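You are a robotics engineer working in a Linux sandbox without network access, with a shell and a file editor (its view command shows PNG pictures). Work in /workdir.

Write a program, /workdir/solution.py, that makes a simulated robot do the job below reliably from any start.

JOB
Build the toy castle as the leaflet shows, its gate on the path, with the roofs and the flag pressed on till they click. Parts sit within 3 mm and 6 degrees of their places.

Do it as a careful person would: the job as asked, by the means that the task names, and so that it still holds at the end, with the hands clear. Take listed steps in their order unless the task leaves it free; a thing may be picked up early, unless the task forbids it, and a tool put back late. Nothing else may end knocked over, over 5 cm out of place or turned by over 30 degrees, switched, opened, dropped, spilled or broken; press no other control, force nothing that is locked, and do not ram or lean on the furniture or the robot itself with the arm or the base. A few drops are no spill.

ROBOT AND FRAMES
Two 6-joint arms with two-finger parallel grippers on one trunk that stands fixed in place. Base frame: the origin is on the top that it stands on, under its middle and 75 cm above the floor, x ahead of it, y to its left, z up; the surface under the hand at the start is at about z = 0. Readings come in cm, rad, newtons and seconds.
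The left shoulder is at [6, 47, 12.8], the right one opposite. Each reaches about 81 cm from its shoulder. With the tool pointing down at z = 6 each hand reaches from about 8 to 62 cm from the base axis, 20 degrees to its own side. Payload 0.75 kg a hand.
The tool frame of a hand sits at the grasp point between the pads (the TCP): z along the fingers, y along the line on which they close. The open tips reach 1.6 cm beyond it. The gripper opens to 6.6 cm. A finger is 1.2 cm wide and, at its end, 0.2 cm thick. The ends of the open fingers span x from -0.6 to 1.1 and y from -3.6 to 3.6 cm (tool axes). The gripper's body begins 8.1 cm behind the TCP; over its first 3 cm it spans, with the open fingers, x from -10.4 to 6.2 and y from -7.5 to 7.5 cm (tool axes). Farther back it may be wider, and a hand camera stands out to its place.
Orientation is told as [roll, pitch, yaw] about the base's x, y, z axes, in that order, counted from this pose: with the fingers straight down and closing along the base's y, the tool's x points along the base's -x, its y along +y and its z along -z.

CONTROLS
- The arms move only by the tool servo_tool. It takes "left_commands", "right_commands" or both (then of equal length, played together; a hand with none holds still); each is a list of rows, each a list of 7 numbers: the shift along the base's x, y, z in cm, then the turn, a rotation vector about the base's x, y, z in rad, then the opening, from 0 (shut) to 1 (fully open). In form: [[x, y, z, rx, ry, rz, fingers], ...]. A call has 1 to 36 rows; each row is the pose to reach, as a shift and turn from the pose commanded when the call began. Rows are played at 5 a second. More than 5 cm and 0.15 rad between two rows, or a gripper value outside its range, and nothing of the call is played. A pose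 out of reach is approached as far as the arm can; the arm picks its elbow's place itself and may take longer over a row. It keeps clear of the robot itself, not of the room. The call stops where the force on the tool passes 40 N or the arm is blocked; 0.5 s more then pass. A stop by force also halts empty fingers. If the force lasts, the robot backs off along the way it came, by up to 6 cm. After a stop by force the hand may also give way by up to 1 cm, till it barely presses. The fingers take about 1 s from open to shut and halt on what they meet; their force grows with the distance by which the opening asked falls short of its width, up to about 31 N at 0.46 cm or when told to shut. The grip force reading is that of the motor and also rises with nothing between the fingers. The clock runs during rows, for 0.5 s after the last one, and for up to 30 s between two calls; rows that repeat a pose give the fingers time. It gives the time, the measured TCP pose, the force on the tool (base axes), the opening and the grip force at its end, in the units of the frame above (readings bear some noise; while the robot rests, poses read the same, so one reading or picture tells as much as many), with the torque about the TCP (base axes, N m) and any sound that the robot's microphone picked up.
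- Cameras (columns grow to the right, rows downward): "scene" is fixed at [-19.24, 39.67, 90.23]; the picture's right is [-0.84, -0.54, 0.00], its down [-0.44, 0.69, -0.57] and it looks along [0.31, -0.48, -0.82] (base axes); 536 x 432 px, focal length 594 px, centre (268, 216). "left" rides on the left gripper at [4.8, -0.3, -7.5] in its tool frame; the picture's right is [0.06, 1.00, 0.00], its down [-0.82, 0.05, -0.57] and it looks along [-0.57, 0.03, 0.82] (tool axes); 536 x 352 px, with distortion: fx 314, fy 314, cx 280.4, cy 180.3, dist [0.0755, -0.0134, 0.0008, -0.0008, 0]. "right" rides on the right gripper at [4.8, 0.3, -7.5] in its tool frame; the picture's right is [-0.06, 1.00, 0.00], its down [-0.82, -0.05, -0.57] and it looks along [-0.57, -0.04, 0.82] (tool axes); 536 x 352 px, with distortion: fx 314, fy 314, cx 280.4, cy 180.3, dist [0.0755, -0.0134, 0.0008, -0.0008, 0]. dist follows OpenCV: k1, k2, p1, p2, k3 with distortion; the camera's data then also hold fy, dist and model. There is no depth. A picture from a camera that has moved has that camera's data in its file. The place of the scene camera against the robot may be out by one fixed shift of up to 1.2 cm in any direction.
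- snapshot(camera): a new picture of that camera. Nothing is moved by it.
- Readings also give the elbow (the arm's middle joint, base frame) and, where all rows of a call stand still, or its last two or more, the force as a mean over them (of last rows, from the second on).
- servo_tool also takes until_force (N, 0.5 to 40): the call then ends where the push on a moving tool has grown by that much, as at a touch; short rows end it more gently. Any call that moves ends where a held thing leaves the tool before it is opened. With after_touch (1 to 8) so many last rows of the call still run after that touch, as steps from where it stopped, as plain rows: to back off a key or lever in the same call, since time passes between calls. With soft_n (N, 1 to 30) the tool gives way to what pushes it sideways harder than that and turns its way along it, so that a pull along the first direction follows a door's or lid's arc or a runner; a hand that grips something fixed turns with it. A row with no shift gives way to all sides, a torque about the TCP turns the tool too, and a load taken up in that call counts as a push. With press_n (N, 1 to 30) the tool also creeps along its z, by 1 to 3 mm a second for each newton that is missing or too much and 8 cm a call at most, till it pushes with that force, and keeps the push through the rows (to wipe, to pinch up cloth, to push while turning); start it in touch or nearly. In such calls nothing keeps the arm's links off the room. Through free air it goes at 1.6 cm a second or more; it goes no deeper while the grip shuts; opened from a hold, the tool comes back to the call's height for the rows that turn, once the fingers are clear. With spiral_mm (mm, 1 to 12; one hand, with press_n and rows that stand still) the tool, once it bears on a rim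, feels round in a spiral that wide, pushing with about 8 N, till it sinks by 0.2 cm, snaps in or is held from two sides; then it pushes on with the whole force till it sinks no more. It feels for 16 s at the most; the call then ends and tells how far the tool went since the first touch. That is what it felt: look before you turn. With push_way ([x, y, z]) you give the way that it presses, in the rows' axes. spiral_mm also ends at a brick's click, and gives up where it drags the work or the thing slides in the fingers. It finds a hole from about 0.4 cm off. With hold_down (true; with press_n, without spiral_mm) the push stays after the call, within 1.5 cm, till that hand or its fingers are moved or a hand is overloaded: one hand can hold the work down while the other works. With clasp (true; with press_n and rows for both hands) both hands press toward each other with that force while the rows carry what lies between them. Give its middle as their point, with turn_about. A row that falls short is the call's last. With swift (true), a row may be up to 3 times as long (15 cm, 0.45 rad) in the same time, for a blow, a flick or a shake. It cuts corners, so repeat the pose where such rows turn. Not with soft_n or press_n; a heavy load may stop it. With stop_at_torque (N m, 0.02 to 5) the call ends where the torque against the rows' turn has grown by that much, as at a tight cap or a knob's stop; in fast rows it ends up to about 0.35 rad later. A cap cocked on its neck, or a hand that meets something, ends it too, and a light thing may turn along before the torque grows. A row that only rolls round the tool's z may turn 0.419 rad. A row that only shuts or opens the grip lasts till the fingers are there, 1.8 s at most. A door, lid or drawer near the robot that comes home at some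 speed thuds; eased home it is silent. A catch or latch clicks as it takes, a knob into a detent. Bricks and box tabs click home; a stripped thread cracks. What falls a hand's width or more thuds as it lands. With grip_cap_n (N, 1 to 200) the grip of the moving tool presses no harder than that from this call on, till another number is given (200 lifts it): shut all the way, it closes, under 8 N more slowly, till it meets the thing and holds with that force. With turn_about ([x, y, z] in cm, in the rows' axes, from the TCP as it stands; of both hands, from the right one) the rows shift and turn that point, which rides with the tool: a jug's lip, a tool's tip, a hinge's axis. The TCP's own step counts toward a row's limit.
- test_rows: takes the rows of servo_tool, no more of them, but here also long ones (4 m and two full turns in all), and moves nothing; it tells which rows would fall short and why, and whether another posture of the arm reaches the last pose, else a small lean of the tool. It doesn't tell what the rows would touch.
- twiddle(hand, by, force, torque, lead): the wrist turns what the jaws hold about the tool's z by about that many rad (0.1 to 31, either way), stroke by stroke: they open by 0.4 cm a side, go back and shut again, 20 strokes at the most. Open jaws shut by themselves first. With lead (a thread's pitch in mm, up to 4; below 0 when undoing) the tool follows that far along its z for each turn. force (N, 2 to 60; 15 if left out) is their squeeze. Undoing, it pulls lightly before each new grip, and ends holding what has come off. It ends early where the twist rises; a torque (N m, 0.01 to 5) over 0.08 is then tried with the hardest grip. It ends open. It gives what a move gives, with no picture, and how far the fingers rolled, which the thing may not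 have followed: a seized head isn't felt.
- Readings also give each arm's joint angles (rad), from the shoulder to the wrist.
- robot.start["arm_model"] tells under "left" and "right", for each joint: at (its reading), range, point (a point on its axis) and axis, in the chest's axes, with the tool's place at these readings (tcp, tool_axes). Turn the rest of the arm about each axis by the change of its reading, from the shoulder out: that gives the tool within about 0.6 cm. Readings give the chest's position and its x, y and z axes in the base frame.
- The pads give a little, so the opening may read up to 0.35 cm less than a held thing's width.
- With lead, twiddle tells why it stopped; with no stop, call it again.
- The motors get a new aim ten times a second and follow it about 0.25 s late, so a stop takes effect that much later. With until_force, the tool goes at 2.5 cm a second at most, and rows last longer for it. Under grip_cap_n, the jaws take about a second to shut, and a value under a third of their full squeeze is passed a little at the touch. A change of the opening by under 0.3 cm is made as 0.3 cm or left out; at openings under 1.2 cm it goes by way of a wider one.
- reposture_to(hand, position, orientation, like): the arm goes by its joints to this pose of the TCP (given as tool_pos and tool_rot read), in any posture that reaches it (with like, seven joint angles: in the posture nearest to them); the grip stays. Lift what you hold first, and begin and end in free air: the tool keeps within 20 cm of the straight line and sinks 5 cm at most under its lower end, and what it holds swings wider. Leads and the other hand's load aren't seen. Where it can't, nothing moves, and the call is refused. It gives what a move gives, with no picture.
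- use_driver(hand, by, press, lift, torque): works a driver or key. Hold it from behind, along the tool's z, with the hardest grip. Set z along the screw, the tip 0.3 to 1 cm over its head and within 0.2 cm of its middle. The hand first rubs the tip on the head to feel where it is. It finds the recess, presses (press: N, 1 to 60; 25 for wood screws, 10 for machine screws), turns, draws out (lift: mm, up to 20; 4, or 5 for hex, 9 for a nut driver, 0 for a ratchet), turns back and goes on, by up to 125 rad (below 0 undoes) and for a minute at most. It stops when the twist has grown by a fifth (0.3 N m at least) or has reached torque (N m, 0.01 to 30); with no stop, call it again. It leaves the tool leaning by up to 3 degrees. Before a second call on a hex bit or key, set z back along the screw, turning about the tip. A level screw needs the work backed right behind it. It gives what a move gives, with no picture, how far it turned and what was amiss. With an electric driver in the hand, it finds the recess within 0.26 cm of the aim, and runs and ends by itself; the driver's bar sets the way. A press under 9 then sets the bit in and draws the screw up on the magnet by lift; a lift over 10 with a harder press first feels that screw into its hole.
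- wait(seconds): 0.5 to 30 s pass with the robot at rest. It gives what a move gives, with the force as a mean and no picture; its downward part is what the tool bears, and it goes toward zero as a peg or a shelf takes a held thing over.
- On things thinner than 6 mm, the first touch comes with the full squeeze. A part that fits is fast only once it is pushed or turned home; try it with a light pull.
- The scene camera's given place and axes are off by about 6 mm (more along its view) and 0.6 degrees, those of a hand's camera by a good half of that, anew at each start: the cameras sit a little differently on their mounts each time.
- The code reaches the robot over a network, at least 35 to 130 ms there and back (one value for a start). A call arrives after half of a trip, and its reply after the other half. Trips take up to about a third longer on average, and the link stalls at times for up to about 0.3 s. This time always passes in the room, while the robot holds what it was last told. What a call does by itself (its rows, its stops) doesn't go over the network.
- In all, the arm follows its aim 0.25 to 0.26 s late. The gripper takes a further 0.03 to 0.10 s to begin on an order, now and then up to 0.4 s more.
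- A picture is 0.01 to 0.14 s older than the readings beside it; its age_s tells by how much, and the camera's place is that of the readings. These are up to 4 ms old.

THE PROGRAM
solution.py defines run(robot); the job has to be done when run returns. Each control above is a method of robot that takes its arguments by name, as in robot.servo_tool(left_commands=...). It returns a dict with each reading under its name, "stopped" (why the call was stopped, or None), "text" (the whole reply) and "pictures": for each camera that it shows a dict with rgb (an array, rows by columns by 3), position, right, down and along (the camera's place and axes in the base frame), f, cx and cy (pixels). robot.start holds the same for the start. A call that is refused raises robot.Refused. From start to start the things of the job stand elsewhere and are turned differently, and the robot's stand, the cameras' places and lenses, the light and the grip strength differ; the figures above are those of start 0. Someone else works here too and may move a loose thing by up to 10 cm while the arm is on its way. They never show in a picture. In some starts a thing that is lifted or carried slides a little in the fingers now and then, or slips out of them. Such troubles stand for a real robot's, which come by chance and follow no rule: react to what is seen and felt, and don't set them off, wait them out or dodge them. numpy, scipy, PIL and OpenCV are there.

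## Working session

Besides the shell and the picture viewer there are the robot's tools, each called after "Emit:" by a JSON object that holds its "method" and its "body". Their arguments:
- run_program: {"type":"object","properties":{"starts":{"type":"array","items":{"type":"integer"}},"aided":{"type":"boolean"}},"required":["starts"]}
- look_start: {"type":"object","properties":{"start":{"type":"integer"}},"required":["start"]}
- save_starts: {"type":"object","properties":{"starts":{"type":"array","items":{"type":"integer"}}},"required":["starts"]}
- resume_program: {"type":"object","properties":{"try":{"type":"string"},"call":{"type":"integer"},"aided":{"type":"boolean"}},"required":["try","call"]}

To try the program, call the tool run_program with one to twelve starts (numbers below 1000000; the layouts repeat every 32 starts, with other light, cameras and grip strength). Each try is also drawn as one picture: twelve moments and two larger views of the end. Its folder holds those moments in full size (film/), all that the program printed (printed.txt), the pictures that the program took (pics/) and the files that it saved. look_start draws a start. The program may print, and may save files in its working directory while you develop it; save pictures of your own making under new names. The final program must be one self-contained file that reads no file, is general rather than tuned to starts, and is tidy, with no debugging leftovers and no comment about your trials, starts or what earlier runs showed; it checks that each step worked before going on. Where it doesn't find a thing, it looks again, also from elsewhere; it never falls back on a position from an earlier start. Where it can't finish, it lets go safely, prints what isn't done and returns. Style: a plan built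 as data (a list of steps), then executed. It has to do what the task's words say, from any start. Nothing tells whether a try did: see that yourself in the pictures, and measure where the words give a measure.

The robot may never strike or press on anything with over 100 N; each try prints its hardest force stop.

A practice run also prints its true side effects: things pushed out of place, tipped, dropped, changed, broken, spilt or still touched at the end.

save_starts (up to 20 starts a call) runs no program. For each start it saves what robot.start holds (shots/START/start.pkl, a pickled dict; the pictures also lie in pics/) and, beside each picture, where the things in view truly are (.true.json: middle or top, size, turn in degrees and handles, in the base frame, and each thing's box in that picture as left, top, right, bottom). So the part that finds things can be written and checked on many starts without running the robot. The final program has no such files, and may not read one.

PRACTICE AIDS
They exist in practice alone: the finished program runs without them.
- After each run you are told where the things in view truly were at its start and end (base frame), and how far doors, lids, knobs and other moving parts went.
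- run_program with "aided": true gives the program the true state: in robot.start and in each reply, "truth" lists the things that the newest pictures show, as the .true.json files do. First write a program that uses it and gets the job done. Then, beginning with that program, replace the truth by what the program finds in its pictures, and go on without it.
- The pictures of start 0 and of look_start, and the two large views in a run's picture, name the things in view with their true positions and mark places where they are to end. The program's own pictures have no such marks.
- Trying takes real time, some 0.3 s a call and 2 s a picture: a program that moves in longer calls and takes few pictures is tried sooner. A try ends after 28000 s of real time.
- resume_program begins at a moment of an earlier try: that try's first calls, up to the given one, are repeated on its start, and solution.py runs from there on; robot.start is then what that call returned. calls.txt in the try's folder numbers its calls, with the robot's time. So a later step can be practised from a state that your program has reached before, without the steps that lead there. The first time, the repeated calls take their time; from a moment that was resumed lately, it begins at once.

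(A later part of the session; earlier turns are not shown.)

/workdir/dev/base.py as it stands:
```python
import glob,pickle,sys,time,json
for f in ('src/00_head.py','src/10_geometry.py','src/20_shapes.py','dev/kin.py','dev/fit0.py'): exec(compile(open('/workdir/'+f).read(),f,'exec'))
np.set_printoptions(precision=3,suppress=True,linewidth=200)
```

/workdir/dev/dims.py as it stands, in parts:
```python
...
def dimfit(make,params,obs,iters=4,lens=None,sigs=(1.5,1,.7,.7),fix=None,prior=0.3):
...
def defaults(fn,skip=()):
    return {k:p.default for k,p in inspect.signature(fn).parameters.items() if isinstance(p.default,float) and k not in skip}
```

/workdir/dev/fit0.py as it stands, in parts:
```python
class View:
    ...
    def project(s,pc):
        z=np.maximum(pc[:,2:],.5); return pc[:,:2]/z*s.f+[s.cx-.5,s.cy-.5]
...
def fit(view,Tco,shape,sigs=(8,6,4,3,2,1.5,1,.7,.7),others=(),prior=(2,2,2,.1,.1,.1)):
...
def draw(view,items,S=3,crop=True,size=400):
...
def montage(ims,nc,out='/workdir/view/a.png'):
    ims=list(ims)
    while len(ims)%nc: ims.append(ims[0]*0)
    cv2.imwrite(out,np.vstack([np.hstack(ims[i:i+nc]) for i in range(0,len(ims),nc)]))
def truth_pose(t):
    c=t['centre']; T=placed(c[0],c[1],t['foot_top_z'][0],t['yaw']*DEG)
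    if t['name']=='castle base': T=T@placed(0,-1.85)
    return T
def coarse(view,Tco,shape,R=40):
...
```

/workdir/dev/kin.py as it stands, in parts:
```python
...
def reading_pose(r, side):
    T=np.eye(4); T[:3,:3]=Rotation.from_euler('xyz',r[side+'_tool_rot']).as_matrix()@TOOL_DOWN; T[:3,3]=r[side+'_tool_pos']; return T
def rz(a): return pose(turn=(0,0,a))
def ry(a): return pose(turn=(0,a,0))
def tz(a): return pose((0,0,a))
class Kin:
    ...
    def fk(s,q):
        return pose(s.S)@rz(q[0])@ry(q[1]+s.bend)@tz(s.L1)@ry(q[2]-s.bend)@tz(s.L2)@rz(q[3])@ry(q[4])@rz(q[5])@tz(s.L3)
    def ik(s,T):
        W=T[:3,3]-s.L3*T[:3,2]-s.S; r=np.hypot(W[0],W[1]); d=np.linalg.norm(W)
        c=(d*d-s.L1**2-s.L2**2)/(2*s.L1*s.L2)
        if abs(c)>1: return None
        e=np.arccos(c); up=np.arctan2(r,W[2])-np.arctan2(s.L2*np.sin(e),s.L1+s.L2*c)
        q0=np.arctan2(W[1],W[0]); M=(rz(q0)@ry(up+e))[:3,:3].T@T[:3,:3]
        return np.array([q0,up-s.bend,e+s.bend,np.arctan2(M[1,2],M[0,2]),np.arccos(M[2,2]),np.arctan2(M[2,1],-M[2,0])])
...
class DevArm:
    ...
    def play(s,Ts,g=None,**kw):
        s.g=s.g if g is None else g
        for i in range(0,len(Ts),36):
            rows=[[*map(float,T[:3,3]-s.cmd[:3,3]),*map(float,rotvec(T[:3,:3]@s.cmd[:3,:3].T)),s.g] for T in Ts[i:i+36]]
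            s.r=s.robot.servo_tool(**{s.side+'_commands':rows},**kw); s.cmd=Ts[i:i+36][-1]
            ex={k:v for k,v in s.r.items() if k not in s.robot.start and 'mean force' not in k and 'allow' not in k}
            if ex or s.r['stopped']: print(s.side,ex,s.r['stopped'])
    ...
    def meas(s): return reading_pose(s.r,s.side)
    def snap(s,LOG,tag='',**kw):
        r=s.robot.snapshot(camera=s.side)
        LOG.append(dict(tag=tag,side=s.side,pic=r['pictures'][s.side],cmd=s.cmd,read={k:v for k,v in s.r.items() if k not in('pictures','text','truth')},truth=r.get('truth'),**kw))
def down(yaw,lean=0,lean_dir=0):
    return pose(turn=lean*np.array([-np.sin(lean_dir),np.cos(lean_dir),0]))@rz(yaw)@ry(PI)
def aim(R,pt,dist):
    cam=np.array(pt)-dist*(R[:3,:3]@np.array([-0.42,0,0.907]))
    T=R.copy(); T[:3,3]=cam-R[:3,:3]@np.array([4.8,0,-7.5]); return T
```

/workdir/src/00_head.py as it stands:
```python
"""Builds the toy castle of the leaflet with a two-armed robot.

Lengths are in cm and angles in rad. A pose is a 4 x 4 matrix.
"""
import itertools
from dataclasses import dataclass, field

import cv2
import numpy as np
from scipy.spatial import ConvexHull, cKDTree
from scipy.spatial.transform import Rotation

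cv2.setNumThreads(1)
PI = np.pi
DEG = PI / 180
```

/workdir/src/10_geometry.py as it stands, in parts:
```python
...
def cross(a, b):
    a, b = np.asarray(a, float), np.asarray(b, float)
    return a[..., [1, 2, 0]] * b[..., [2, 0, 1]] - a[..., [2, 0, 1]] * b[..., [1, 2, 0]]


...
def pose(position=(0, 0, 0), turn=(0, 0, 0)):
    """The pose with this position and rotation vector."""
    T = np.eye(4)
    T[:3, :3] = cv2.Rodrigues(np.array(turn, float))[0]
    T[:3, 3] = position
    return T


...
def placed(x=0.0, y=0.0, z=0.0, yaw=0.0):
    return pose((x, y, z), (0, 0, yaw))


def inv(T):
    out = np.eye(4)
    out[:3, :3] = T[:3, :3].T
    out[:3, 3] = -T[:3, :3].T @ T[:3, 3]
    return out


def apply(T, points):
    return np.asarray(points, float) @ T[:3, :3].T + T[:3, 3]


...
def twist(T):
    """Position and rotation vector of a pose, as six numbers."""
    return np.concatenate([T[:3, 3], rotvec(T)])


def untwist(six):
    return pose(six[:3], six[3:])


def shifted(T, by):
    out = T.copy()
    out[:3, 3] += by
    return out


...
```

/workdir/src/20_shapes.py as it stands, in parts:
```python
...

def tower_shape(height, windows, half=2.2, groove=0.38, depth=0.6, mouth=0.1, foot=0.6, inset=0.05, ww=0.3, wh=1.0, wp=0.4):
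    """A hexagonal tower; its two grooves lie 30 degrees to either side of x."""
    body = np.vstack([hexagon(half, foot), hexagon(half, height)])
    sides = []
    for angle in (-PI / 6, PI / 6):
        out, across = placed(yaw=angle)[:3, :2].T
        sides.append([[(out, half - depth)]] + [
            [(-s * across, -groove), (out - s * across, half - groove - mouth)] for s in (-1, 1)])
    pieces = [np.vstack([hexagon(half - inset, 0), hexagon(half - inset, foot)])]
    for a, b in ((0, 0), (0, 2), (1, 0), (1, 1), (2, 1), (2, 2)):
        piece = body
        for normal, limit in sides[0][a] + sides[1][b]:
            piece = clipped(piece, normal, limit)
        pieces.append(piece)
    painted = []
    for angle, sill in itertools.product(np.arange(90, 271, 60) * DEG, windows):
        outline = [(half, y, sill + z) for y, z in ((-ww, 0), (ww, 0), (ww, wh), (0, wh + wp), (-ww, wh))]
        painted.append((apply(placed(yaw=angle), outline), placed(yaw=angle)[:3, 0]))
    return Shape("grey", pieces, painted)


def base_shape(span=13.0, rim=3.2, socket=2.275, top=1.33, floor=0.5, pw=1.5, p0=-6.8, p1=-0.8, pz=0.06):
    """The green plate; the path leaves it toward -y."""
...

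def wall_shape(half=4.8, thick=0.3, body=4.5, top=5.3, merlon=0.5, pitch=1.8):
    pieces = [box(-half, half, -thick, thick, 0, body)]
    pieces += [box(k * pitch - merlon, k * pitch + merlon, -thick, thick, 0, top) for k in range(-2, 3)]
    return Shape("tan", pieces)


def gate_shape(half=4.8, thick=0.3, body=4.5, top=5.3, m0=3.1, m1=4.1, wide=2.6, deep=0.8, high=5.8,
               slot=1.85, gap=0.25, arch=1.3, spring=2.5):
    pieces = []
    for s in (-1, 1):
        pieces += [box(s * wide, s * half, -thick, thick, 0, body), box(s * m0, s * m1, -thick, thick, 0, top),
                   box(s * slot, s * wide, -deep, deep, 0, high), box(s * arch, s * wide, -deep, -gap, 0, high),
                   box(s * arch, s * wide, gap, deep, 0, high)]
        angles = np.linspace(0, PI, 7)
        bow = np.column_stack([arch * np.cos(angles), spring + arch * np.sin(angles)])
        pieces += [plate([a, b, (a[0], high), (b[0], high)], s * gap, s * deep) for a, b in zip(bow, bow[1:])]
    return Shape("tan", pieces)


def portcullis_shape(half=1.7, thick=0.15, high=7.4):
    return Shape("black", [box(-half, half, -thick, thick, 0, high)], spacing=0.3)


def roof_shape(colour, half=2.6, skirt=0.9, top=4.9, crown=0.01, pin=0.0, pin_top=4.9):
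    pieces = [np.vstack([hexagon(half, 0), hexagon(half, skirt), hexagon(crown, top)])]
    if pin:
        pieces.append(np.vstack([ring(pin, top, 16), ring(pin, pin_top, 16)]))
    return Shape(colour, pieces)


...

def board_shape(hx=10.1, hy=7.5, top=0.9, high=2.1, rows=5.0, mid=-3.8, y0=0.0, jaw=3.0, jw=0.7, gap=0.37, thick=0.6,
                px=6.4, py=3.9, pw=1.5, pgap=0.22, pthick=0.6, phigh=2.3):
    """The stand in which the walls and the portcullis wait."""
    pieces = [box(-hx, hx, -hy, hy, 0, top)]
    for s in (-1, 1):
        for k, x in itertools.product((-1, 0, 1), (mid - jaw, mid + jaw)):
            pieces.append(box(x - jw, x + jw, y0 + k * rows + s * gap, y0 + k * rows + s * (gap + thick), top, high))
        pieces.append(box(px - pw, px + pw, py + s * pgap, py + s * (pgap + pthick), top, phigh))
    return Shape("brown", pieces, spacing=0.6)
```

```bash
cd /workdir; cat > dev/t4.py <<'E'
exec(open('/workdir/dev/base.py').read())
from scipy.optimize import least_squares
M=pickle.load(open('dev/cal.pkl','rb'))
def frames(k,q):
    A=pose(k.S)@rz(q[0]); Bf=A@ry(q[1]+k.bend); C=Bf@tz(k.L1)@ry(q[2]-k.bend); D=C@tz(k.L2)@rz(q[3]); E=D@ry(q[4]); Fm=E@rz(q[5])
    return [(A[:3,3],A[:3,2]),(Bf[:3,3],Bf[:3,1]),(C[:3,3],C[:3,1]),(D[:3,3],D[:3,2]),(E[:3,3],E[:3,1]),(Fm[:3,3],Fm[:3,2])],[(1,(Bf@tz(20))[:3,3],.8),(2,(C@tz(10))[:3,3],.35),(3,(C@tz(24))[:3,3],.4),(4,(E@tz(4))[:3,3],.1),(5,(Fm@pose((-1,0,8)))[:3,3],.6)]
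def torque(k,q):
    J,ms=frames(k,q); return np.array([sum(m*9.8*ax@cross(p-o,[0,0,-1])/100 for l,p,m in ms if l>=j) for j,(o,ax) in enumerate(J)])
def run(key,use):
    k,Tw,L=M[key]
    for l in L: l['tq']=torque(k,l['q']); l['mount']=np.mean([twist(inv(x['Tr'])@x['cam']) for x in L],0); l['q2']=k.ik(l['cam']@inv(untwist(l['mount'])))
    pr=np.r_[[.05,.05,.005],[.03]*6,[.3]*3,[.01]*3,[.01]*6,[.01]*6,[.01]*6,[.3]*3,[.01]*3,.02]
    mask=np.r_[[1]*3,['off' in use]*6,['eye' in use]*6,['grav' in use]*6,['lash' in use]*6,['dir' in use]*6,['base' in use]*6,'f' in use]
    def res(x,raw=False):
        p=x*pr*mask; out=[]
        for l in L:
            q=l['q2'] if l['q2'] is not None else l['q']
            dq=p[3:9]+p[15:21]*l['tq']+p[21:27]*np.tanh(l['tq']/.05)
            if l['qc'] is not None: dq=dq+p[27:33]*np.clip((l['qc']-q)/.02,-2,2)
            Tt=pose(k.S)@untwist(p[33:39])@pose(-k.S)@k.fk(q+dq); mo=untwist(l['mount'])@untwist(p[9:15])
            Tm=l['T'].copy(); Tm[2,3]*=1+p[39]
            Tb=Tw@placed(p[0],p[1],0,p[2])
            e=twist(inv(Tb)@Tt@mo@Tm) if not raw else twist(inv(Tt)@Tb@inv(Tm)@inv(mo))
            out.append(e/[.05,.05,.08,.004,.004,.002] if not raw else e)
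        return np.r_[np.ravel(out),x] if not raw else np.array(out)
    r=least_squares(res,np.zeros(len(pr)),max_nfev=6); p=r.x*pr*mask
    e=res(r.x)[:-len(pr)].reshape(-1,6)*[.05,.05,.08,.004,.004,.002]
    print(key,use,'sd mm/deg',(e.std(0)*[10,10,10,57,57,57]).round(2),'cost',round(r.cost))
    if len(use)>3: print('     off',(p[3:9]*1000).round(0),'eye',(p[9:15]*[10,10,10,57,57,57]).round(1),'grav',(p[15:21]*1000).round(1),'lash',(p[21:27]*1000).round(1),'dir',(p[27:33]*1000).round(1),'base',(p[33:39]*[10,10,10,57,57,57]).round(1),'f',p[39].round(4))
for key in M:
    for use in (('off','eye'),('off','eye','grav','f'),('off','eye','grav','lash','dir','base','f')): run(key,use)
E
python3 dev/t4.py
```

```text
('008_start0', 'left') ('off', 'eye') sd mm/deg [0.14 0.29 0.35 0.12 0.17 0.04] cost 25
('008_start0', 'left') ('off', 'eye', 'grav', 'f') sd mm/deg [0.16 0.26 0.37 0.12 0.17 0.05] cost 24
     off [ 21.  -5.  -3. -50.  26. -13.] eye [ 2.2 -0.9 -4.6 -0.2  0.  -0.2] grav [-0.   0.2 -0.2  5.1 -0.2 -2.7] lash [0. 0. 0. 0. 0. 0.] dir [0. 0. 0. 0. 0. 0.] base [0. 0. 0. 0. 0. 0.] f -0.0022
('008_start0', 'left') ('off', 'eye', 'grav', 'lash', 'dir', 'base', 'f') sd mm/deg [0.09 0.19 0.42 0.11 0.16 0.02] cost 17
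     off [ 15.   0.  -6. -47.  24. -10.] eye [ 2.2 -0.7 -4.8 -0.1  0.1 -0.1] grav [-0.   0.1  0.4  4.7 -1.9 -0.2] lash [-0.   0.  -0.7 -0.8 -0.1 -1.8] dir [-0.1  0.1 -0.1 -0.3 -0.3 -0.3] base [ 2.   1.7  0.6 -0.2  0.3  0.1] f -0.0019
('008_start0', 'right') ('off', 'eye') sd mm/deg [0.55 0.37 0.88 0.2  0.23 0.08] cost 90
('008_start0', 'right') ('off', 'eye', 'grav', 'f') sd mm/deg [0.36 0.37 0.59 0.26 0.26 0.08] cost 68
     off [ -3.  33. -33. -44.  83.  30.] eye [ 2.9 -2.6 -0.   0.1  0.1  0.2] grav [ -0.   -1.6   0.8 -15.2   7.6  -1.6] lash [0. 0. 0. 0. 0. 0.] dir [0. 0. 0. 0. 0. 0.] base [0. 0. 0. 0. 0. 0.] f -0.0005
('008_start0', 'right') ('off', 'eye', 'grav', 'lash', 'dir', 'base', 'f') sd mm/deg [0.29 0.3  0.72 0.2  0.22 0.06] cost 45
     off [  6.  10. -16. -47.  81.  30.] eye [ 2.9 -2.6  0.2  0.2  0.   0.1] grav [ 0.  -0.3  0.6  2.8  3.1 -0. ] lash [ 0.   1.1 -1.8 -1.2 -0.3 -1.4] dir [ 0.8 -0.4 -0.2 -0.4 -0.4  0.3] base [ 6.5  2.2 -0.8  0.   0.3  0. ] f -0.0011
('008_start4', 'left') ('off', 'eye') sd mm/deg [0.21 0.25 0.44 0.12 0.08 0.06] cost 22
('008_start4', 'left') ('off', 'eye', 'grav', 'f') sd mm/deg [0.2  0.22 0.3  0.1  0.11 0.07] cost 18
     off [ 11. -11.  11. -41.  -6. -16.] eye [ 1.2 -2.2 -0.5  0.1  0.1 -0.1] grav [ 0.   0.5 -2.3 -1.9 -1.7 -0.8] lash [0. 0. 0. 0. 0. 0.] dir [0. 0. 0. 0. 0. 0.] base [0. 0. 0. 0. 0. 0.] f -0.0006
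('008_start4', 'left') ('off', 'eye', 'grav', 'lash', 'dir', 'base', 'f') sd mm/deg [0.13 0.19 0.25 0.08 0.07 0.03] cost 8
     off [  7.  -2.  -3. -37.  -7. -12.] eye [ 1.2 -2.1 -0.8  0.1  0.2 -0. ] grav [-0.   0.3  0.4 -0.6 -1.1 -0.1] lash [ 0.  -0.2 -0.3 -0.5  0.1 -1.3] dir [-0.6  0.1  0.1 -0.1 -0.1 -1.2] base [ 0.6  1.9  1.  -0.3  0.3  0. ] f 0.0016
('008_start4', 'right') ('off', 'eye') sd mm/deg [0.73 0.92 2.08 0.9  0.72 0.39] cost 515
('008_start4', 'right') ('off', 'eye', 'grav', 'f') sd mm/deg [0.64 0.76 1.95 0.89 0.67 0.38] cost 467
     off [-17.   8.  40.  12.  14. -33.] eye [ 2.6  6.5  1.4 -0.1  0.2 -0.2] grav [  0.   -0.6  -8.4 -15.  -19.  -14.1] lash [0. 0. 0. 0. 0. 0.] dir [0. 0. 0. 0. 0. 0.] base [0. 0. 0. 0. 0. 0.] f -0.0123
('008_start4', 'right') ('off', 'eye', 'grav', 'lash', 'dir', 'base', 'f') sd mm/deg [0.62 0.67 1.92 0.86 0.63 0.33] cost 403
     off [-13.   3.  13.  11.  19. -33.] eye [ 2.3  6.6 -0.3 -0.   0.2 -0.2] grav [  0.    0.8  -3.2   3.5 -29.2  -0.2] lash [-0.   0.4  1.5 -2.7  1.3 -7.1] dir [ 0.3  1.8  1.4 -0.5 -0.4  0.8] base [ 1.3 -1.3 -2.2  0.4  0.1 -0.1] f -0.0071
('008_start25', 'left') ('off', 'eye') sd mm/deg [0.44 0.31 0.61 0.16 0.2  0.08] cost 52
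('008_start25', 'left') ('off', 'eye', 'grav', 'f') sd mm/deg [0.4  0.32 0.65 0.16 0.19 0.08] cost 50
     off [  3.  -4.  22.  -6.   6. -55.] eye [ 1.7 -0.5 -9.9  0.1  0.3 -0.2] grav [ 0.  -0.6 -6.7  0.3  2.8 -0.3] lash [0. 0. 0. 0. 0. 0.] dir [0. 0. 0. 0. 0. 0.] base [0. 0. 0. 0. 0. 0.] f -0.0058
('008_start25', 'left') ('off', 'eye', 'grav', 'lash', 'dir', 'base', 'f') sd mm/deg [0.26 0.24 0.52 0.13 0.19 0.03] cost 28
     off [ -2. -10.  19.   0.   7. -51.] eye [ 1.5 -0.8 -9.3  0.1  0.4 -0.2] grav [-0.  -0.2 -6.1  4.8  0.2 -0. ] lash [-0.  -1.1  2.1  0.6  0.4 -0.8] dir [ 1.5  0.2 -0.2  1.1 -0.1  0.2] base [ 2.   0.   1.2 -0.   0.7 -0. ] f -0.0048
('008_start25', 'right') ('off', 'eye') sd mm/deg [0.24 0.24 0.53 0.12 0.15 0.05] cost 24
('008_start25', 'right') ('off', 'eye', 'grav', 'f') sd mm/deg [0.23 0.23 0.36 0.13 0.16 0.05] cost 20
     off [ -0.  -8.   1.  16. -12.  -7.] eye [ 3.2 -4.7  1.3  0.1  0.5  0.1] grav [-0.   0.9  1.   1.9  0.1 -3.6] lash [0. 0. 0. 0. 0. 0.] dir [0. 0. 0. 0. 0. 0.] base [0. 0. 0. 0. 0. 0.] f -0.0013
('008_start25', 'right') ('off', 'eye', 'grav', 'lash', 'dir', 'base', 'f') sd mm/deg [0.21 0.18 0.31 0.12 0.16 0.03] cost 16
     off [ -4.   1.   5.  17. -13.  -8.] eye [ 3.2 -4.3  0.5  0.1  0.5  0.1] grav [-0.   0.3 -1.2  1.2 -1.3 -0.3] lash [ 0.   0.1  0.6 -0.7 -0.2 -5.2] dir [0.5 0.1 0.6 0.1 0.3 0.3] base [-2.4 -0.3 -0.4  0.1 -0.1 -0. ] f -0.0014
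```

```bash
cd /workdir
cat > dev/t5.py <<'E'
exec(open('/workdir/dev/base.py').read())
from scipy.optimize import least_squares
M=pickle.load(open('dev/cal.pkl','rb')); C={}
for key,(k,Tw,L) in M.items():
    mount=untwist(np.mean([twist(inv(x['Tr'])@x['cam']) for x in L],0)); pr=np.r_[[.03,.03,.003],[.03]*6,[.5]*3,[.01]*3]
    Q=[k.ik(l['cam']@inv(mount)) for l in L]
    def res(x):
        p=x*pr
        return np.r_[np.ravel([twist(inv(Tw@placed(p[0],p[1],0,p[2]))@k.fk(q+p[3:9])@mount@untwist(p[9:])@l['T'])/[.05,.05,.08,.004,.004,.002] for l,q in zip(L,Q) if q is not None]),x]
    p=least_squares(res,np.zeros(15),loss='cauchy',f_scale=3,max_nfev=15).x*pr; C[key]=(k,mount,p[3:9],mount@untwist(p[9:]))
    print(key,(p[3:9]*1000).round(0),twist(mount@untwist(p[9:])))
V=[]
for run,log in [(r,pickle.load(open(f'runs/{r}/log.pkl','rb'))['LOG']) for r in ('008_start0','008_start4','008_start25')]+[('008_start0',pickle.load(open('dev/parts0.pkl','rb')))]:
    truth=pickle.load(open(f'runs/{run}/log.pkl','rb'))['start']['truth']
    for l in log:
        if (run,l['side'])==('008_start4','right'): continue
        k,mount,off,eye=C[run,l['side']]; v=View(l['pic']); q=k.ik(v.read@inv(mount))
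        if q is not None: V.append((run,l['side'],l['pic'],k.fk(q+off)@eye,truth))
pickle.dump((C,V),open('dev/views.pkl','wb'))
E
python3 dev/t5.py
cat > dev/t6.py <<'E'
exec(open('/workdir/dev/base.py').read()); exec(open('/workdir/dev/dims.py').read())
C,V=pickle.load(open('dev/views.pkl','rb'))
S={'short tower':tower_shape(7.8,[4.2]),'tall tower':tower_shape(10.4,[3.5,7]),'castle wall':wall_shape(),'gate wall':gate_shape(),'portcullis':portcullis_shape(),
 'tower roof':roof_shape('red'),'slotted board':board_shape(),'castle base':base_shape()}
ims=[]
for name,nn in (('short tower',2),('tall tower',2),('castle wall',2),('gate wall',2),('tower roof',2),('slotted board',2)):
    O=[]
    for run,side,pic,Tc,truth in V:
        for t in truth:
            if t['name']==name:
                T=inv(Tc)@truth_pose(t); p=T[:3,3]
                if p[2]>5 and abs(p[0]/p[2])<.35 and -.45<p[1]/p[2]<.05: O.append((p[2],pic,T))
    O.sort(key=lambda o:o[0])
    for o in O[1:1+3*nn:3]: ims.append(draw(View(o[1]),[(S[name],o[2])],S=4))
montage(ims,4)
E
python3 dev/t6.py
```

```text
('008_start0', 'left') [ 22.  -1.  -5. -50.  26. -13.] [ 5.185 -0.063 -7.856 -0.494 -0.464  1.456]
('008_start0', 'right') [ -7.  11. -14. -44.  81.  30.] [ 5.023  0.592 -7.318 -0.468 -0.494  1.576]
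('008_start4', 'left') [ 11.  -5.  -1. -41.  -4. -14.] [ 5.042 -0.183 -7.344 -0.491 -0.46   1.459]
('008_start4', 'right') [-16.   3.  -1.  10.  26. -34.] [ 4.482  0.474 -7.697 -0.471 -0.498  1.571]
('008_start25', 'left') [  3.  -7.  -3.  -6.   7. -55.] [ 5.323 -0.11  -8.063 -0.493 -0.457  1.454]
('008_start25', 'right') [  0.  -2.   3.  16. -11.  -6.] [ 5.108  0.635 -7.131 -0.474 -0.49   1.574]
```

View /workdir/view/a.png

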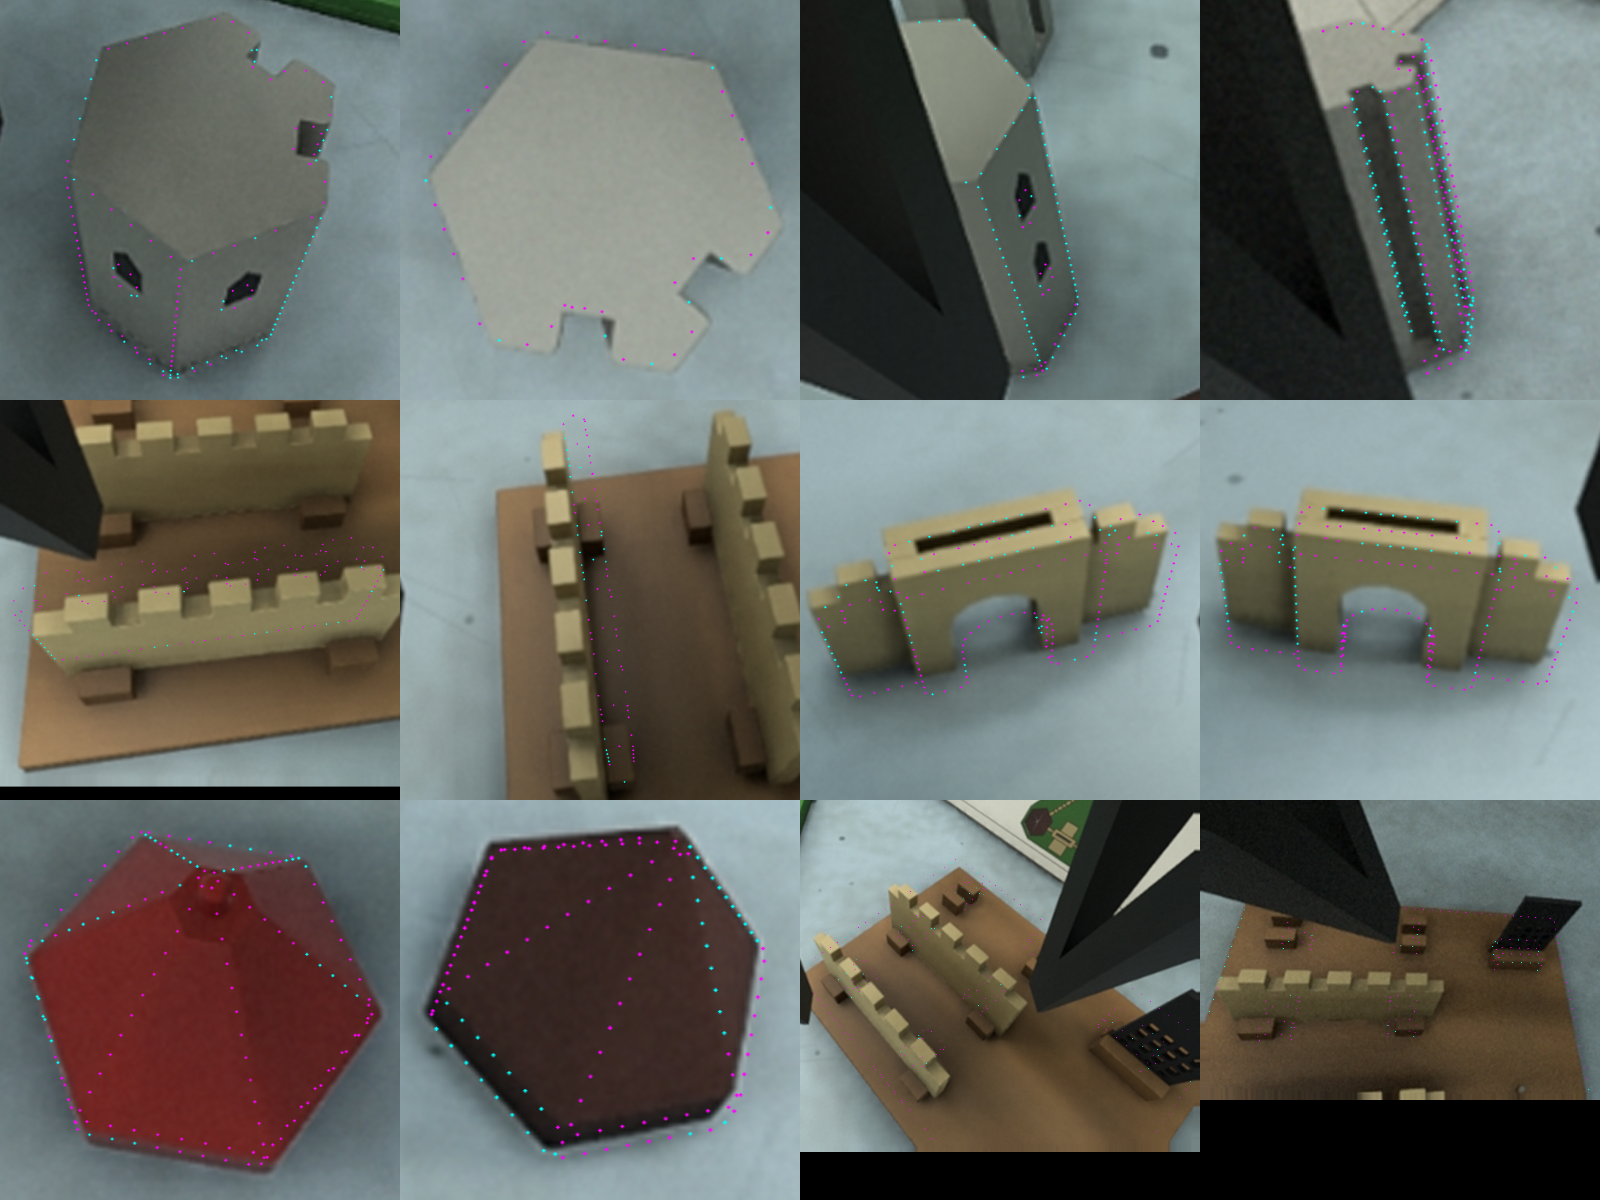

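```bash
cd /workdir; cat > dev/t7.py <<'E'
exec(open('/workdir/dev/base.py').read()); exec(open('/workdir/dev/dims.py').read())
C,V=pickle.load(open('dev/views.pkl','rb'))
S={'short tower':tower_shape(7.8,[4.6]),'tall tower':tower_shape(10.4,[3.9,7.2]),'castle wall':wall_shape(),'gate wall':gate_shape(),'portcullis':portcullis_shape(),
 'tower roof':roof_shape('red'),'slotted board':board_shape(),'castle base':base_shape()}
def gather(name,shape,zmax=30,red=None,minn=.6):
    O=[]
    for run,side,pic,Tc,truth in V:
        for t in truth:
            if t['name']==name:
                T=inv(Tc)@truth_pose(t); p=apply(T,shape.solid.middle)
                if 5<p[2]<zmax and abs(p[0]/p[2])<.7 and -.5<p[1]/p[2]<.4:
                    v=View(pic); u=v.project(p[None])[0].astype(int); 
                    if not v.valid[u[1],u[0]]: continue
                    if red is not None and (v.rgb[u[1],u[0],0]>2.3*v.rgb[u[1],u[0],1])!=red: continue
                    T0=T; T=coarse(v,T,shape,16); off=T@inv(T0)
                    oth=[(S[o['name']],off@inv(Tc)@truth_pose(o)) for o in truth if o is not t and o['name'] in S and np.hypot(*(np.array(o['centre'])-t['centre'])[:2])<16]
                    T,fr,n,rms=fit(v,T,shape,sigs=(4,3,2,1.5,1),others=oth,prior=(.3,.3,.3,.01,.01,.01))
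                    if n>50 and fr>.3: O.append([v,T,oth,side,p[2]])
    O.sort(key=lambda o:o[4]); return O
ims=[]
def go(name,make,p,fix,**kw):
    O=gather(name,make(**p),**kw); p=dimfit(make,p,O,fix=fix,iters=6,sigs=(2,1,.7))
    ims.extend(draw(o[0],[(make(**p),o[1])],S=4) for o in O[1:3])
which=sys.argv[1]
if 't' in which:
    go('short tower',lambda w0,height,**k:tower_shape(height,[w0],**k),dict(defaults(tower_shape,('mouth',)),w0=4.6,height=7.8),[({'half':1},2.2)])
    go('tall tower',lambda w0,w1,height,**k:tower_shape(height,[w0,w1],**k),dict(defaults(tower_shape,('mouth',)),w0=3.9,w1=7.2,height=10.4),[({'half':1},2.2)],zmax=35)
if 'w' in which:
    go('castle wall',wall_shape,defaults(wall_shape),[({'half':1},4.8)])
    go('gate wall',gate_shape,defaults(gate_shape),[({'half':1},4.8)])
if 'r' in which:
    go('tower roof',lambda **k:roof_shape('red',**k),dict(half=2.6,skirt=.9,top=4.3,crown=.5,pin=.2,pin_top=4.9),[({'half':1},2.6)],red=True)
    go('tower roof',lambda **k:roof_shape('red',**k),dict(half=2.6,skirt=.9,top=4.9),[({'half':1},2.6)],red=False)
if 'b' in which:
    go('slotted board',board_shape,defaults(board_shape),[({'hx':1},10.1)],zmax=40)
montage(ims,4)
E
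time python3 dev/t7.py twrb
```

```text
19 views frac 0.8 rms 0.33 half=2.200(0.000) groove=0.342(0.002) depth=0.600(0.005) foot=0.012(0.031) inset=0.004(0.006) ww=0.345(0.004) wh=1.126(0.069) wp=0.463(0.134) w0=4.303(0.027) height=7.756(0.027)
19 views frac 0.8 rms 0.348 half=2.200(0.000) groove=0.341(0.002) depth=0.589(0.007) foot=0.261(0.028) inset=0.021(0.006) ww=0.339(0.003) wh=1.112(0.068) wp=0.456(0.134) w0=4.343(0.018) w1=7.369(0.021) height=10.381(0.022)
33 views frac 0.84 rms 0.315 half=4.800(0.000) thick=0.295(0.001) body=4.254(0.047) top=5.080(0.051) merlon=0.488(0.002) pitch=1.696(0.002)
9 views frac 0.91 rms 0.297 half=4.800(0.000) thick=0.290(0.003) body=4.429(0.028) top=5.236(0.030) m0=2.915(0.007) m1=3.882(0.008) wide=2.490(0.004) deep=0.786(0.003) high=5.735(0.031) slot=1.735(0.006) gap=0.211(0.003) arch=1.290(0.005) spring=2.581(0.027)
11 views frac 0.8 rms 0.312 half=2.600(0.000) skirt=0.899(0.012) top=4.180(0.022) crown=0.562(0.004) pin=0.214(0.006) pin_top=4.900(0.150)
20 views frac 0.63 rms 0.268 half=2.600(0.000) skirt=0.916(0.011) top=5.038(0.022)
17 views frac 0.65 rms 0.319 hx=10.100(0.000) hy=7.504(0.005) top=0.911(0.019) high=2.066(0.025) rows=5.000(0.006) mid=-3.802(0.013) y0=0.005(0.006) jaw=3.056(0.009) jw=0.645(0.009) gap=0.377(0.006) thick=0.685(0.007) px=6.298(0.019) py=3.967(0.013) pw=1.555(0.025) pgap=0.173(0.017) pthick=0.804(0.017) phigh=2.280(0.040)
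real	0m17.371s
user	0m17.493s
sys	0m0.184s
```

View /workdir/view/a.png

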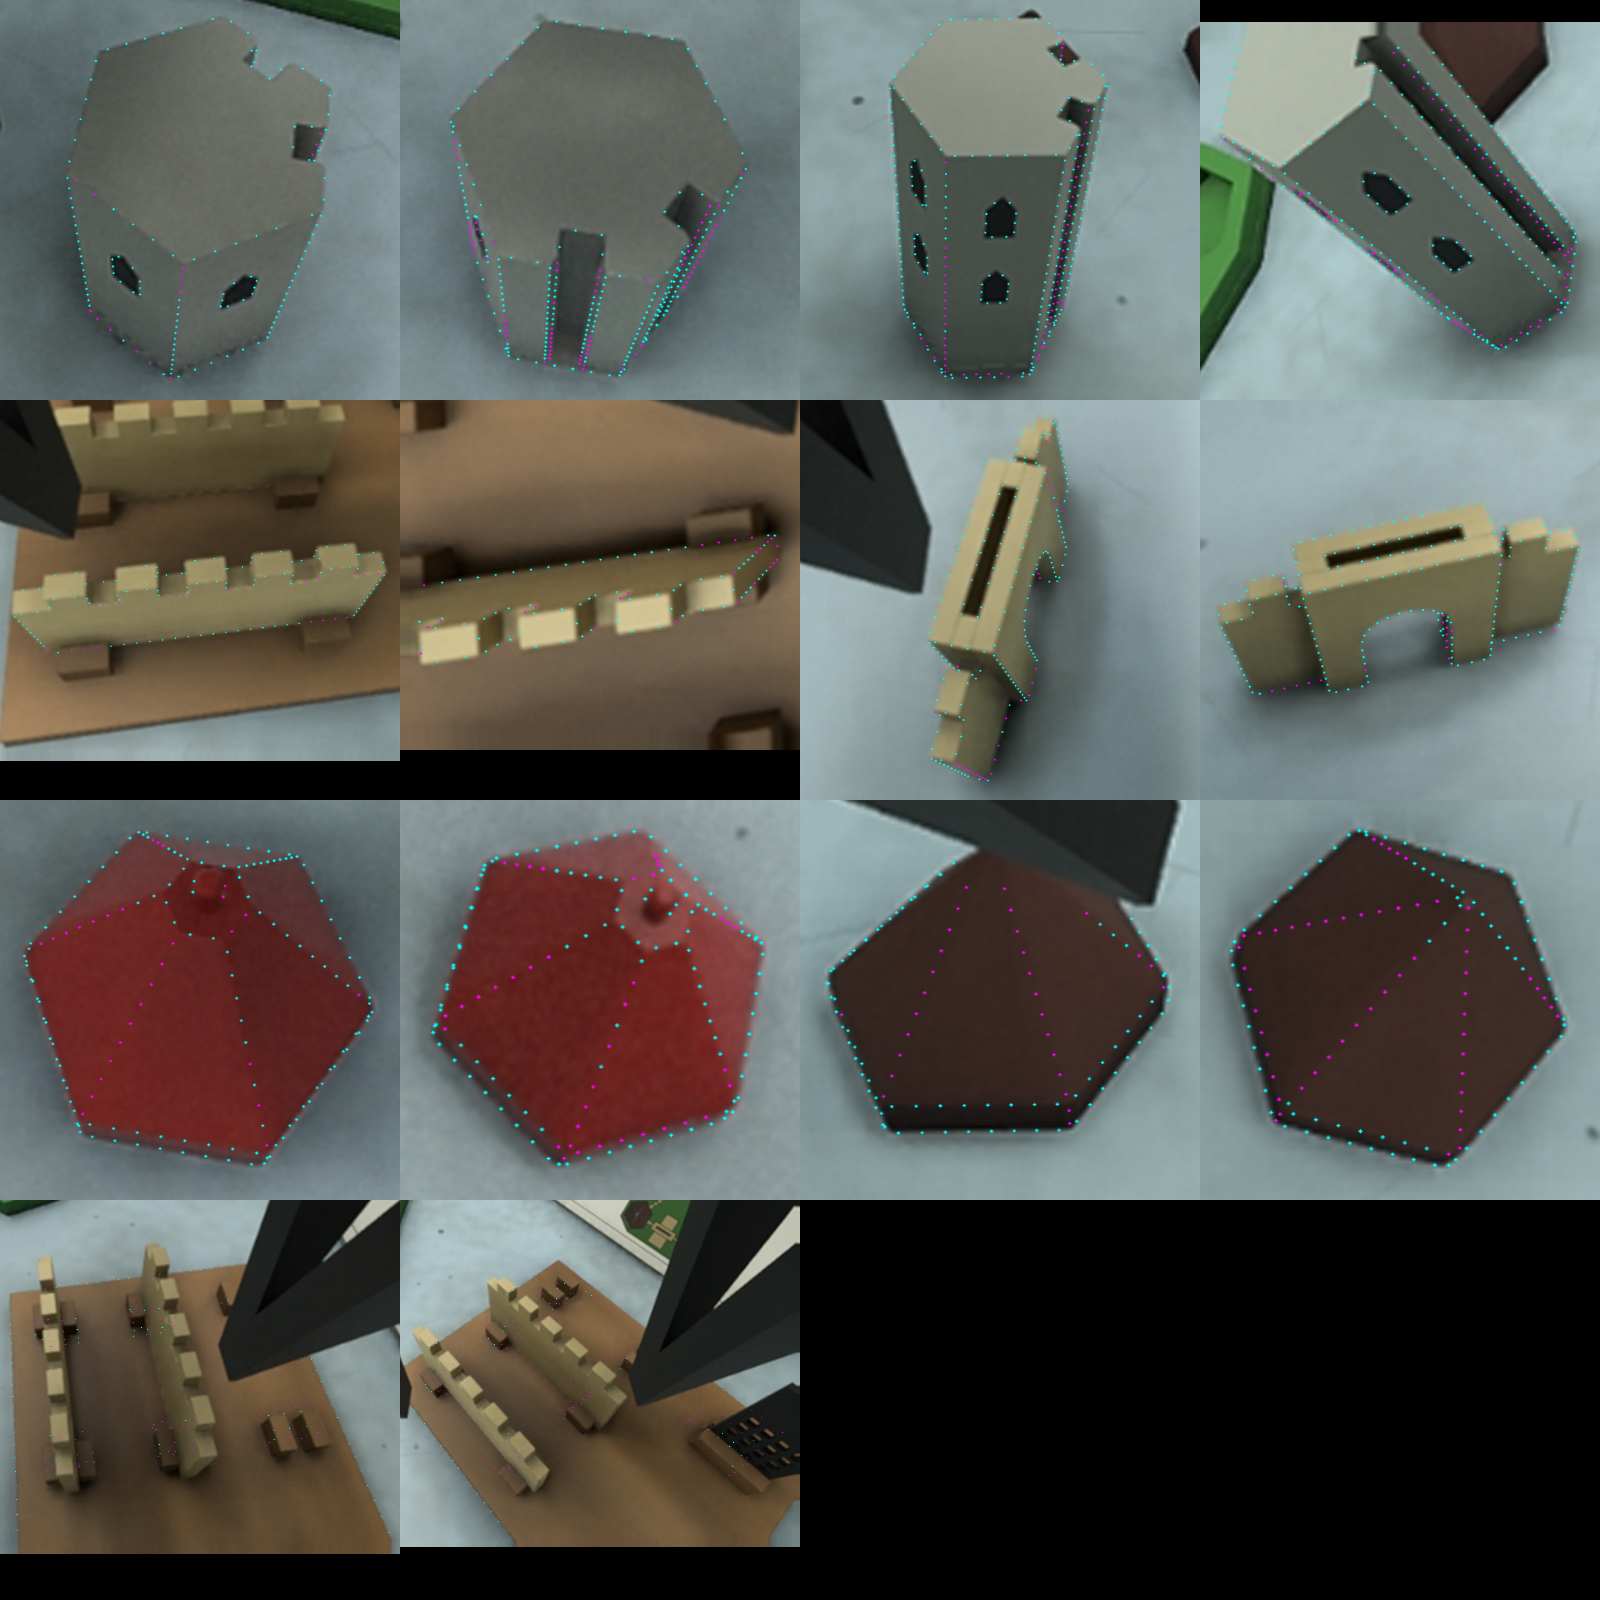

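```bash
cd /workdir; python3 - <<'E'
s=open('src/20_shapes.py').read()
s=s.replace("half=2.2, groove=0.38, depth=0.6, mouth=0.1, foot=0.6, inset=0.05, ww=0.3, wh=1.0, wp=0.4","half=2.2, groove=0.35, depth=0.6, mouth=0.05, foot=0.2, inset=0.02, ww=0.345, wh=1.12, wp=0.45")
s=s.replace("merlon=0.5, pitch=1.8","merlon=0.485, pitch=1.7").replace("m0=3.1, m1=4.1, wide=2.6","m0=2.915, m1=3.885, wide=2.5").replace("slot=1.85, gap=0.25, arch=1.3, spring=2.5","slot=1.75, gap=0.21, arch=1.3, spring=2.62")
s=s.replace("jaw=3.0, jw=0.7, gap=0.37, thick=0.6","jaw=3.05, jw=0.65, gap=0.375, thick=0.7").replace("px=6.4, py=3.9, pw=1.5, pgap=0.22, pthick=0.6","px=6.3, py=4.0, pw=1.55, pgap=0.2, pthick=0.75")
open('src/20_shapes.py','w').write(s)
E
cat > dev/t8.py <<'E'
exec(open('/workdir/dev/base.py').read())
src=open('dev/t4.py').read(); exec(src[src.index('def frames'):src.index('def run')])
for run in ('008_start0','008_start4','008_start25'):
  d=pickle.load(open(f'runs/{run}/log.pkl','rb'))
  for s in ('left','right'):
    if (run,s) in(('008_start4','right'),('008_start0','left')): continue
    k=Kin(d['start'],s); L=[l for l in d['LOG'] if l['side']==s]; X=[];Y=[]
    T0=reading_pose(d['start'],s); fix=inv(T0)@ry(PI); fix[:3,3]=0
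    for a,b in zip(L,L[1:]):
        cb=b['cmd']@fix; qa,qb,m=k.ik(a['cmd']@fix),k.ik(cb),k.ik(reading_pose(b['read'],s))
        if m is None or qb is None or qa is None or qb[2]<.6: continue
        X.append(np.stack([np.ones(6),np.clip((qb-qa)/.05,-1,1),torque(k,m)],1)); Y.append(qb-m)
    X=np.array(X);Y=np.array(Y)*1000; out=''
    for j in range(6):
        c=np.linalg.lstsq(X[:,j],Y[:,j],rcond=1e-6)[0]; out+=f'| {c[0]:.0f} {c[1]:.1f} {c[2]:.1f} sd{(Y[:,j]-X[:,j]@c).std():.1f} '
    print(run,s,out)
E
python3 dev/t8.py
cat > dev/ex6.py <<'E'
import pickle,time
def run(robot):
    rng=np.random.default_rng(1); LOG=[]; HY=[]
    A={s:DevArm(robot,s) for s in('left','right')}; L,R=A['left'],A['right']
    for s in A: A[s].go(shifted(A[s].cmd,[-3,0,6]))
    # the left gripper seen by the right camera
    for g in (1,0.09):
      for yaw in (-2.9,-2.1,-1.57,-0.8,0,0.8,1.57):
        L.go(shifted(down(yaw),[30,9,22]),g)
        for lean,z in ((0.9,25),):
            Rr=down(1.57,lean,PI/2)
            Rr=pose(turn=(lean,0,0))@down(1.57)
            R.go(aim(Rr,[30,9,27],27))
            R.snap(LOG,'grip',other={k:v for k,v in L.r.items() if k not in('pictures','text','truth')})
    R.go(shifted(down(0),[30,-30,25]))
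    a=L; a.go(shifted(down(-1.),[27,8,20]),0.)
    q0=a.k.ik(a.cmd)
    # slow and fast steps, reading twice
    for j in (0,1,2,4):
        for v in (0.03,0.033,0.036,0.039,0.042,0.045,0.042,0.039,0.036,0.033,0.03,0.027,0.0,-0.02,-0.023,-0.026,-0.029,0):
            q=q0.copy(); q[j]+=v; a.play([a.k.fk(q)]*2); m1=a.k.ik(a.meas()); a.r=robot.wait(seconds=1.5)
            HY.append((j,q,m1,a.k.ik(a.meas())))
    # touch
    a.go(shifted(down(-1.),[20,9,4]),0.)
    def show(tag): print(tag,a.cmd[:3,3],a.r['left_tool_pos'],a.r['left_tool_rot'],a.r['left_wrist_force'],a.r.get('left_mean force'),a.r['stopped'],a.r['time'])
    show('above')
    for uf in (3,8):
        T=a.cmd; a.play([shifted(T,[0,0,-.2*k]) for k in range(1,26)],until_force=uf); show('touch')
        a.play([a.cmd]*2); show('rest')
        T=a.cmd; a.play([shifted(T,[0,0,.5*k]) for k in range(1,7)]); show('up 3')
        a.cmd=T=shifted(down(-1.),a.r['left_tool_pos'])
    T=a.cmd; a.play([shifted(T,[0,0,-.2*k]) for k in range(1,26)],until_force=4); show('touch')
    a.play([a.cmd]*10,press_n=10); show('press')
    a.play([a.cmd]*2); show('rest')
    T=a.cmd
    for k in range(5): a.play([shifted(a.cmd,[0,0,-.4])]*2); show('down .4')
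    a.play([shifted(a.cmd,[0,0,1.*k]) for k in range(1,9)]); show('up 8')
    pickle.dump(dict(LOG=LOG,HY=HY,start={k:v for k,v in robot.start.items() if k!='pictures'}),open('log.pkl','wb'))
E
cat src/00_head.py src/10_geometry.py dev/kin.py dev/ex6.py > solution.py
```

```text
008_start0 right | 2 2.2 0.0 sd4.7 | 13 16.3 -5.5 sd8.0 | 108 2.5 -26.7 sd11.5 | -0 4.9 -4.7 sd7.7 | -30 1.8 21.8 sd8.8 | -1 1.2 250.3 sd9.1 
008_start4 left | -2 3.3 0.0 sd3.9 | 26 17.0 -8.0 sd6.8 | 150 -2.8 -38.4 sd15.1 | 1 5.4 12.3 sd8.3 | -30 -0.3 -2.4 sd11.6 | 2 2.2 -44.2 sd9.0 
008_start25 left | -2 2.9 0.0 sd4.0 | 8 14.8 -4.5 sd5.9 | 50 2.0 -9.2 sd11.4 | 4 1.8 -10.7 sd6.8 | -27 3.6 -16.9 sd11.2 | 2 -1.8 10.6 sd6.6 
008_start25 right | 3 0.5 0.0 sd4.9 | 15 17.7 -4.9 sd7.3 | -35 7.0 14.3 sd7.8 | -1 2.0 -5.1 sd5.6 | -26 4.6 -7.6 sd8.7 | 3 0.5 -205.1 sd6.2 
```

Emit:
{"method": "run_program", "body": {"starts": [25], "aided": true}}

```text
start 25: the program ran to its end; ended at 309 s after 206 calls; force stops 1, the hardest at 50 N; side effects: none; picture: runs/009_start25/film.png
truly, at the start (base frame, cm): castle base middle [21.8, -5.0, 0.7], turned 116.0 degrees; short tower middle [40.7, 35.7, 3.9], turned 75.0 degrees; short tower middle [28.3, 38.2, 3.9], turned -139.0 degrees; tall tower middle [38.1, 12.1, 5.2], turned 171.0 degrees; castle wall middle [25.6, -31.5, 3.6], turned -85.0 degrees; castle wall middle [30.6, -31.0, 3.6], turned -85.0 degrees; gate wall middle [40.8, -13.8, 2.9], turned -9.0 degrees; portcullis middle [35.3, -41.1, 4.6], turned -85.0 degrees; tower roof middle [26.1, 17.3, 2.5], turned -36.0 degrees; tower roof middle [42.1, 24.2, 2.5], turned -49.0 degrees; tower roof middle [14.2, 22.7, 2.5], turned -25.0 degrees; toy flag middle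 [14.4, -23.9, 0.4], turned -116.0 degrees; leaflet middle [57.6, -4.8, 13.3], turned -91.0 degrees; slotted board middle [30.9, -34.9, 1.2], turned -85.0 degrees
truly, at the end (base frame, cm): castle base middle [21.8, -5.0, 0.7], turned 116.0 degrees; short tower middle [40.7, 35.7, 3.9], turned 75.0 degrees; short tower middle [28.3, 38.2, 3.9], turned -139.0 degrees; tall tower middle [38.1, 12.1, 5.2], turned 171.0 degrees; castle wall middle [25.6, -31.5, 3.6], turned -85.0 degrees; castle wall middle [30.6, -31.0, 3.6], turned -85.0 degrees; gate wall middle [40.8, -13.8, 2.9], turned -9.0 degrees; portcullis middle [35.3, -41.1, 4.6], turned -85.0 degrees; tower roof middle [42.1, 24.2, 2.5], turned -49.0 degrees; tower roof middle [14.2, 22.7, 2.5], turned -25.0 degrees; toy flag middle [14.4, -23.9, 0.4], turned -116.0 degrees; slotted board middle [30.9, -34.9, 1.2], turned -85.0 degrees; leaflet middle [57.6, -4.8, 13.3], turned -91.0 degrees
1.93] [20.09, 8.96, 3.11] [-0.011, -0.007, -0.997] [1.5, -3.7, -0.4] None stopped in row 6 (left hand): the force on the tool changed by as much as was asked; the commanded pose now lies on the row's line, as far along as the tool got 295.0
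rest [19.9   9.37 -1.93] [20.11, 9.03, 3.06] [-0.007, -0.007, -0.995] [4.2, -7.0, 1.0] [2.31, -5.24, 0.29] None 296.0
up 3 [19.9   9.37  1.07] [19.92, 9.33, 4.93] [-0.002, 0.014, -0.996] [-0.7, 1.1, -7.2] None None 297.7
left {'stopped in row 3 (left hand)': "the force on the tool changed by as much as was asked; the commanded pose now lies on the row's line, as far along as the tool got"} stopped in row 3 (left hand): the force on the tool changed by as much as was asked; the commanded pose now lies on the row's line, as far along as the tool got
touch [19.92  9.33 -0.07] [20.0, 9.2, 5.0] [-0.004, 0.007, -0.997] [-0.4, -0.1, 0.0] None stopped in row 3 (left hand): the force on the tool changed by as much as was asked; the commanded pose now lies on the row's line, as far along as the tool got 298.9
press [19.92  9.33 -0.07] [20.05, 9.11, 1.52] [-0.007, -0.002, -0.995] [1.0, -2.2, 4.7] [0.9, -2.06, 4.17] None 301.5
rest [19.92  9.33 -0.07] [20.05, 9.14, 1.46] [-0.007, -0.002, -0.995] [-0.7, -0.1, 3.3] [0.42, -0.42, 4.0] None 302.4
down .4 [19.92  9.33 -0.47] [20.06, 9.12, 1.36] [-0.006, 0.0, -0.995] [-1.0, 2.4, 12.5] None None 303.4
down .4 [19.92  9.33 -0.87] [20.07, 9.12, 1.36] [-0.006, 0.0, -0.995] [0.4, 1.9, 22.4] None None 304.3
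down .4 [19.92  9.33 -1.27] [20.07, 9.13, 1.36] [-0.007, -0.004, -0.995] [-1.4, 6.7, 29.5] None None 305.3
down .4 [19.92  9.33 -1.67] [20.07, 9.14, 1.36] [-0.007, -0.007, -0.995] [-2.8, 9.4, 36.4] None None 306.2
left {'stops so far': '1, the hardest at 50 N', 'stopped in row 2 (left hand)': 'the force on the tool passed its limit at 50 N (the readings are from after the stop); the commanded pose is now the measured one'} stopped in row 2 (left hand): the force on the tool passed its limit at 50 N (the readings are from after the stop); the commanded pose is now the measured one
down .4 [19.92  9.33 -2.07] [19.96, 9.07, 1.35] [-0.012, -0.012, -0.995] [-1.0, -0.4, 0.4] None stopped in row 2 (left hand): the force on the tool passed its limit at 50 N (the readings are from after the stop); the commanded pose is now the measured one 307.1
left {'stops so far': '1, the hardest at 50 N'} None
up 8 [19.92  9.33  5.93] [19.88, 9.25, 8.16] [-0.005, 0.019, -0.998] [-1.5, 0.9, -6.9] None None 309.3
```

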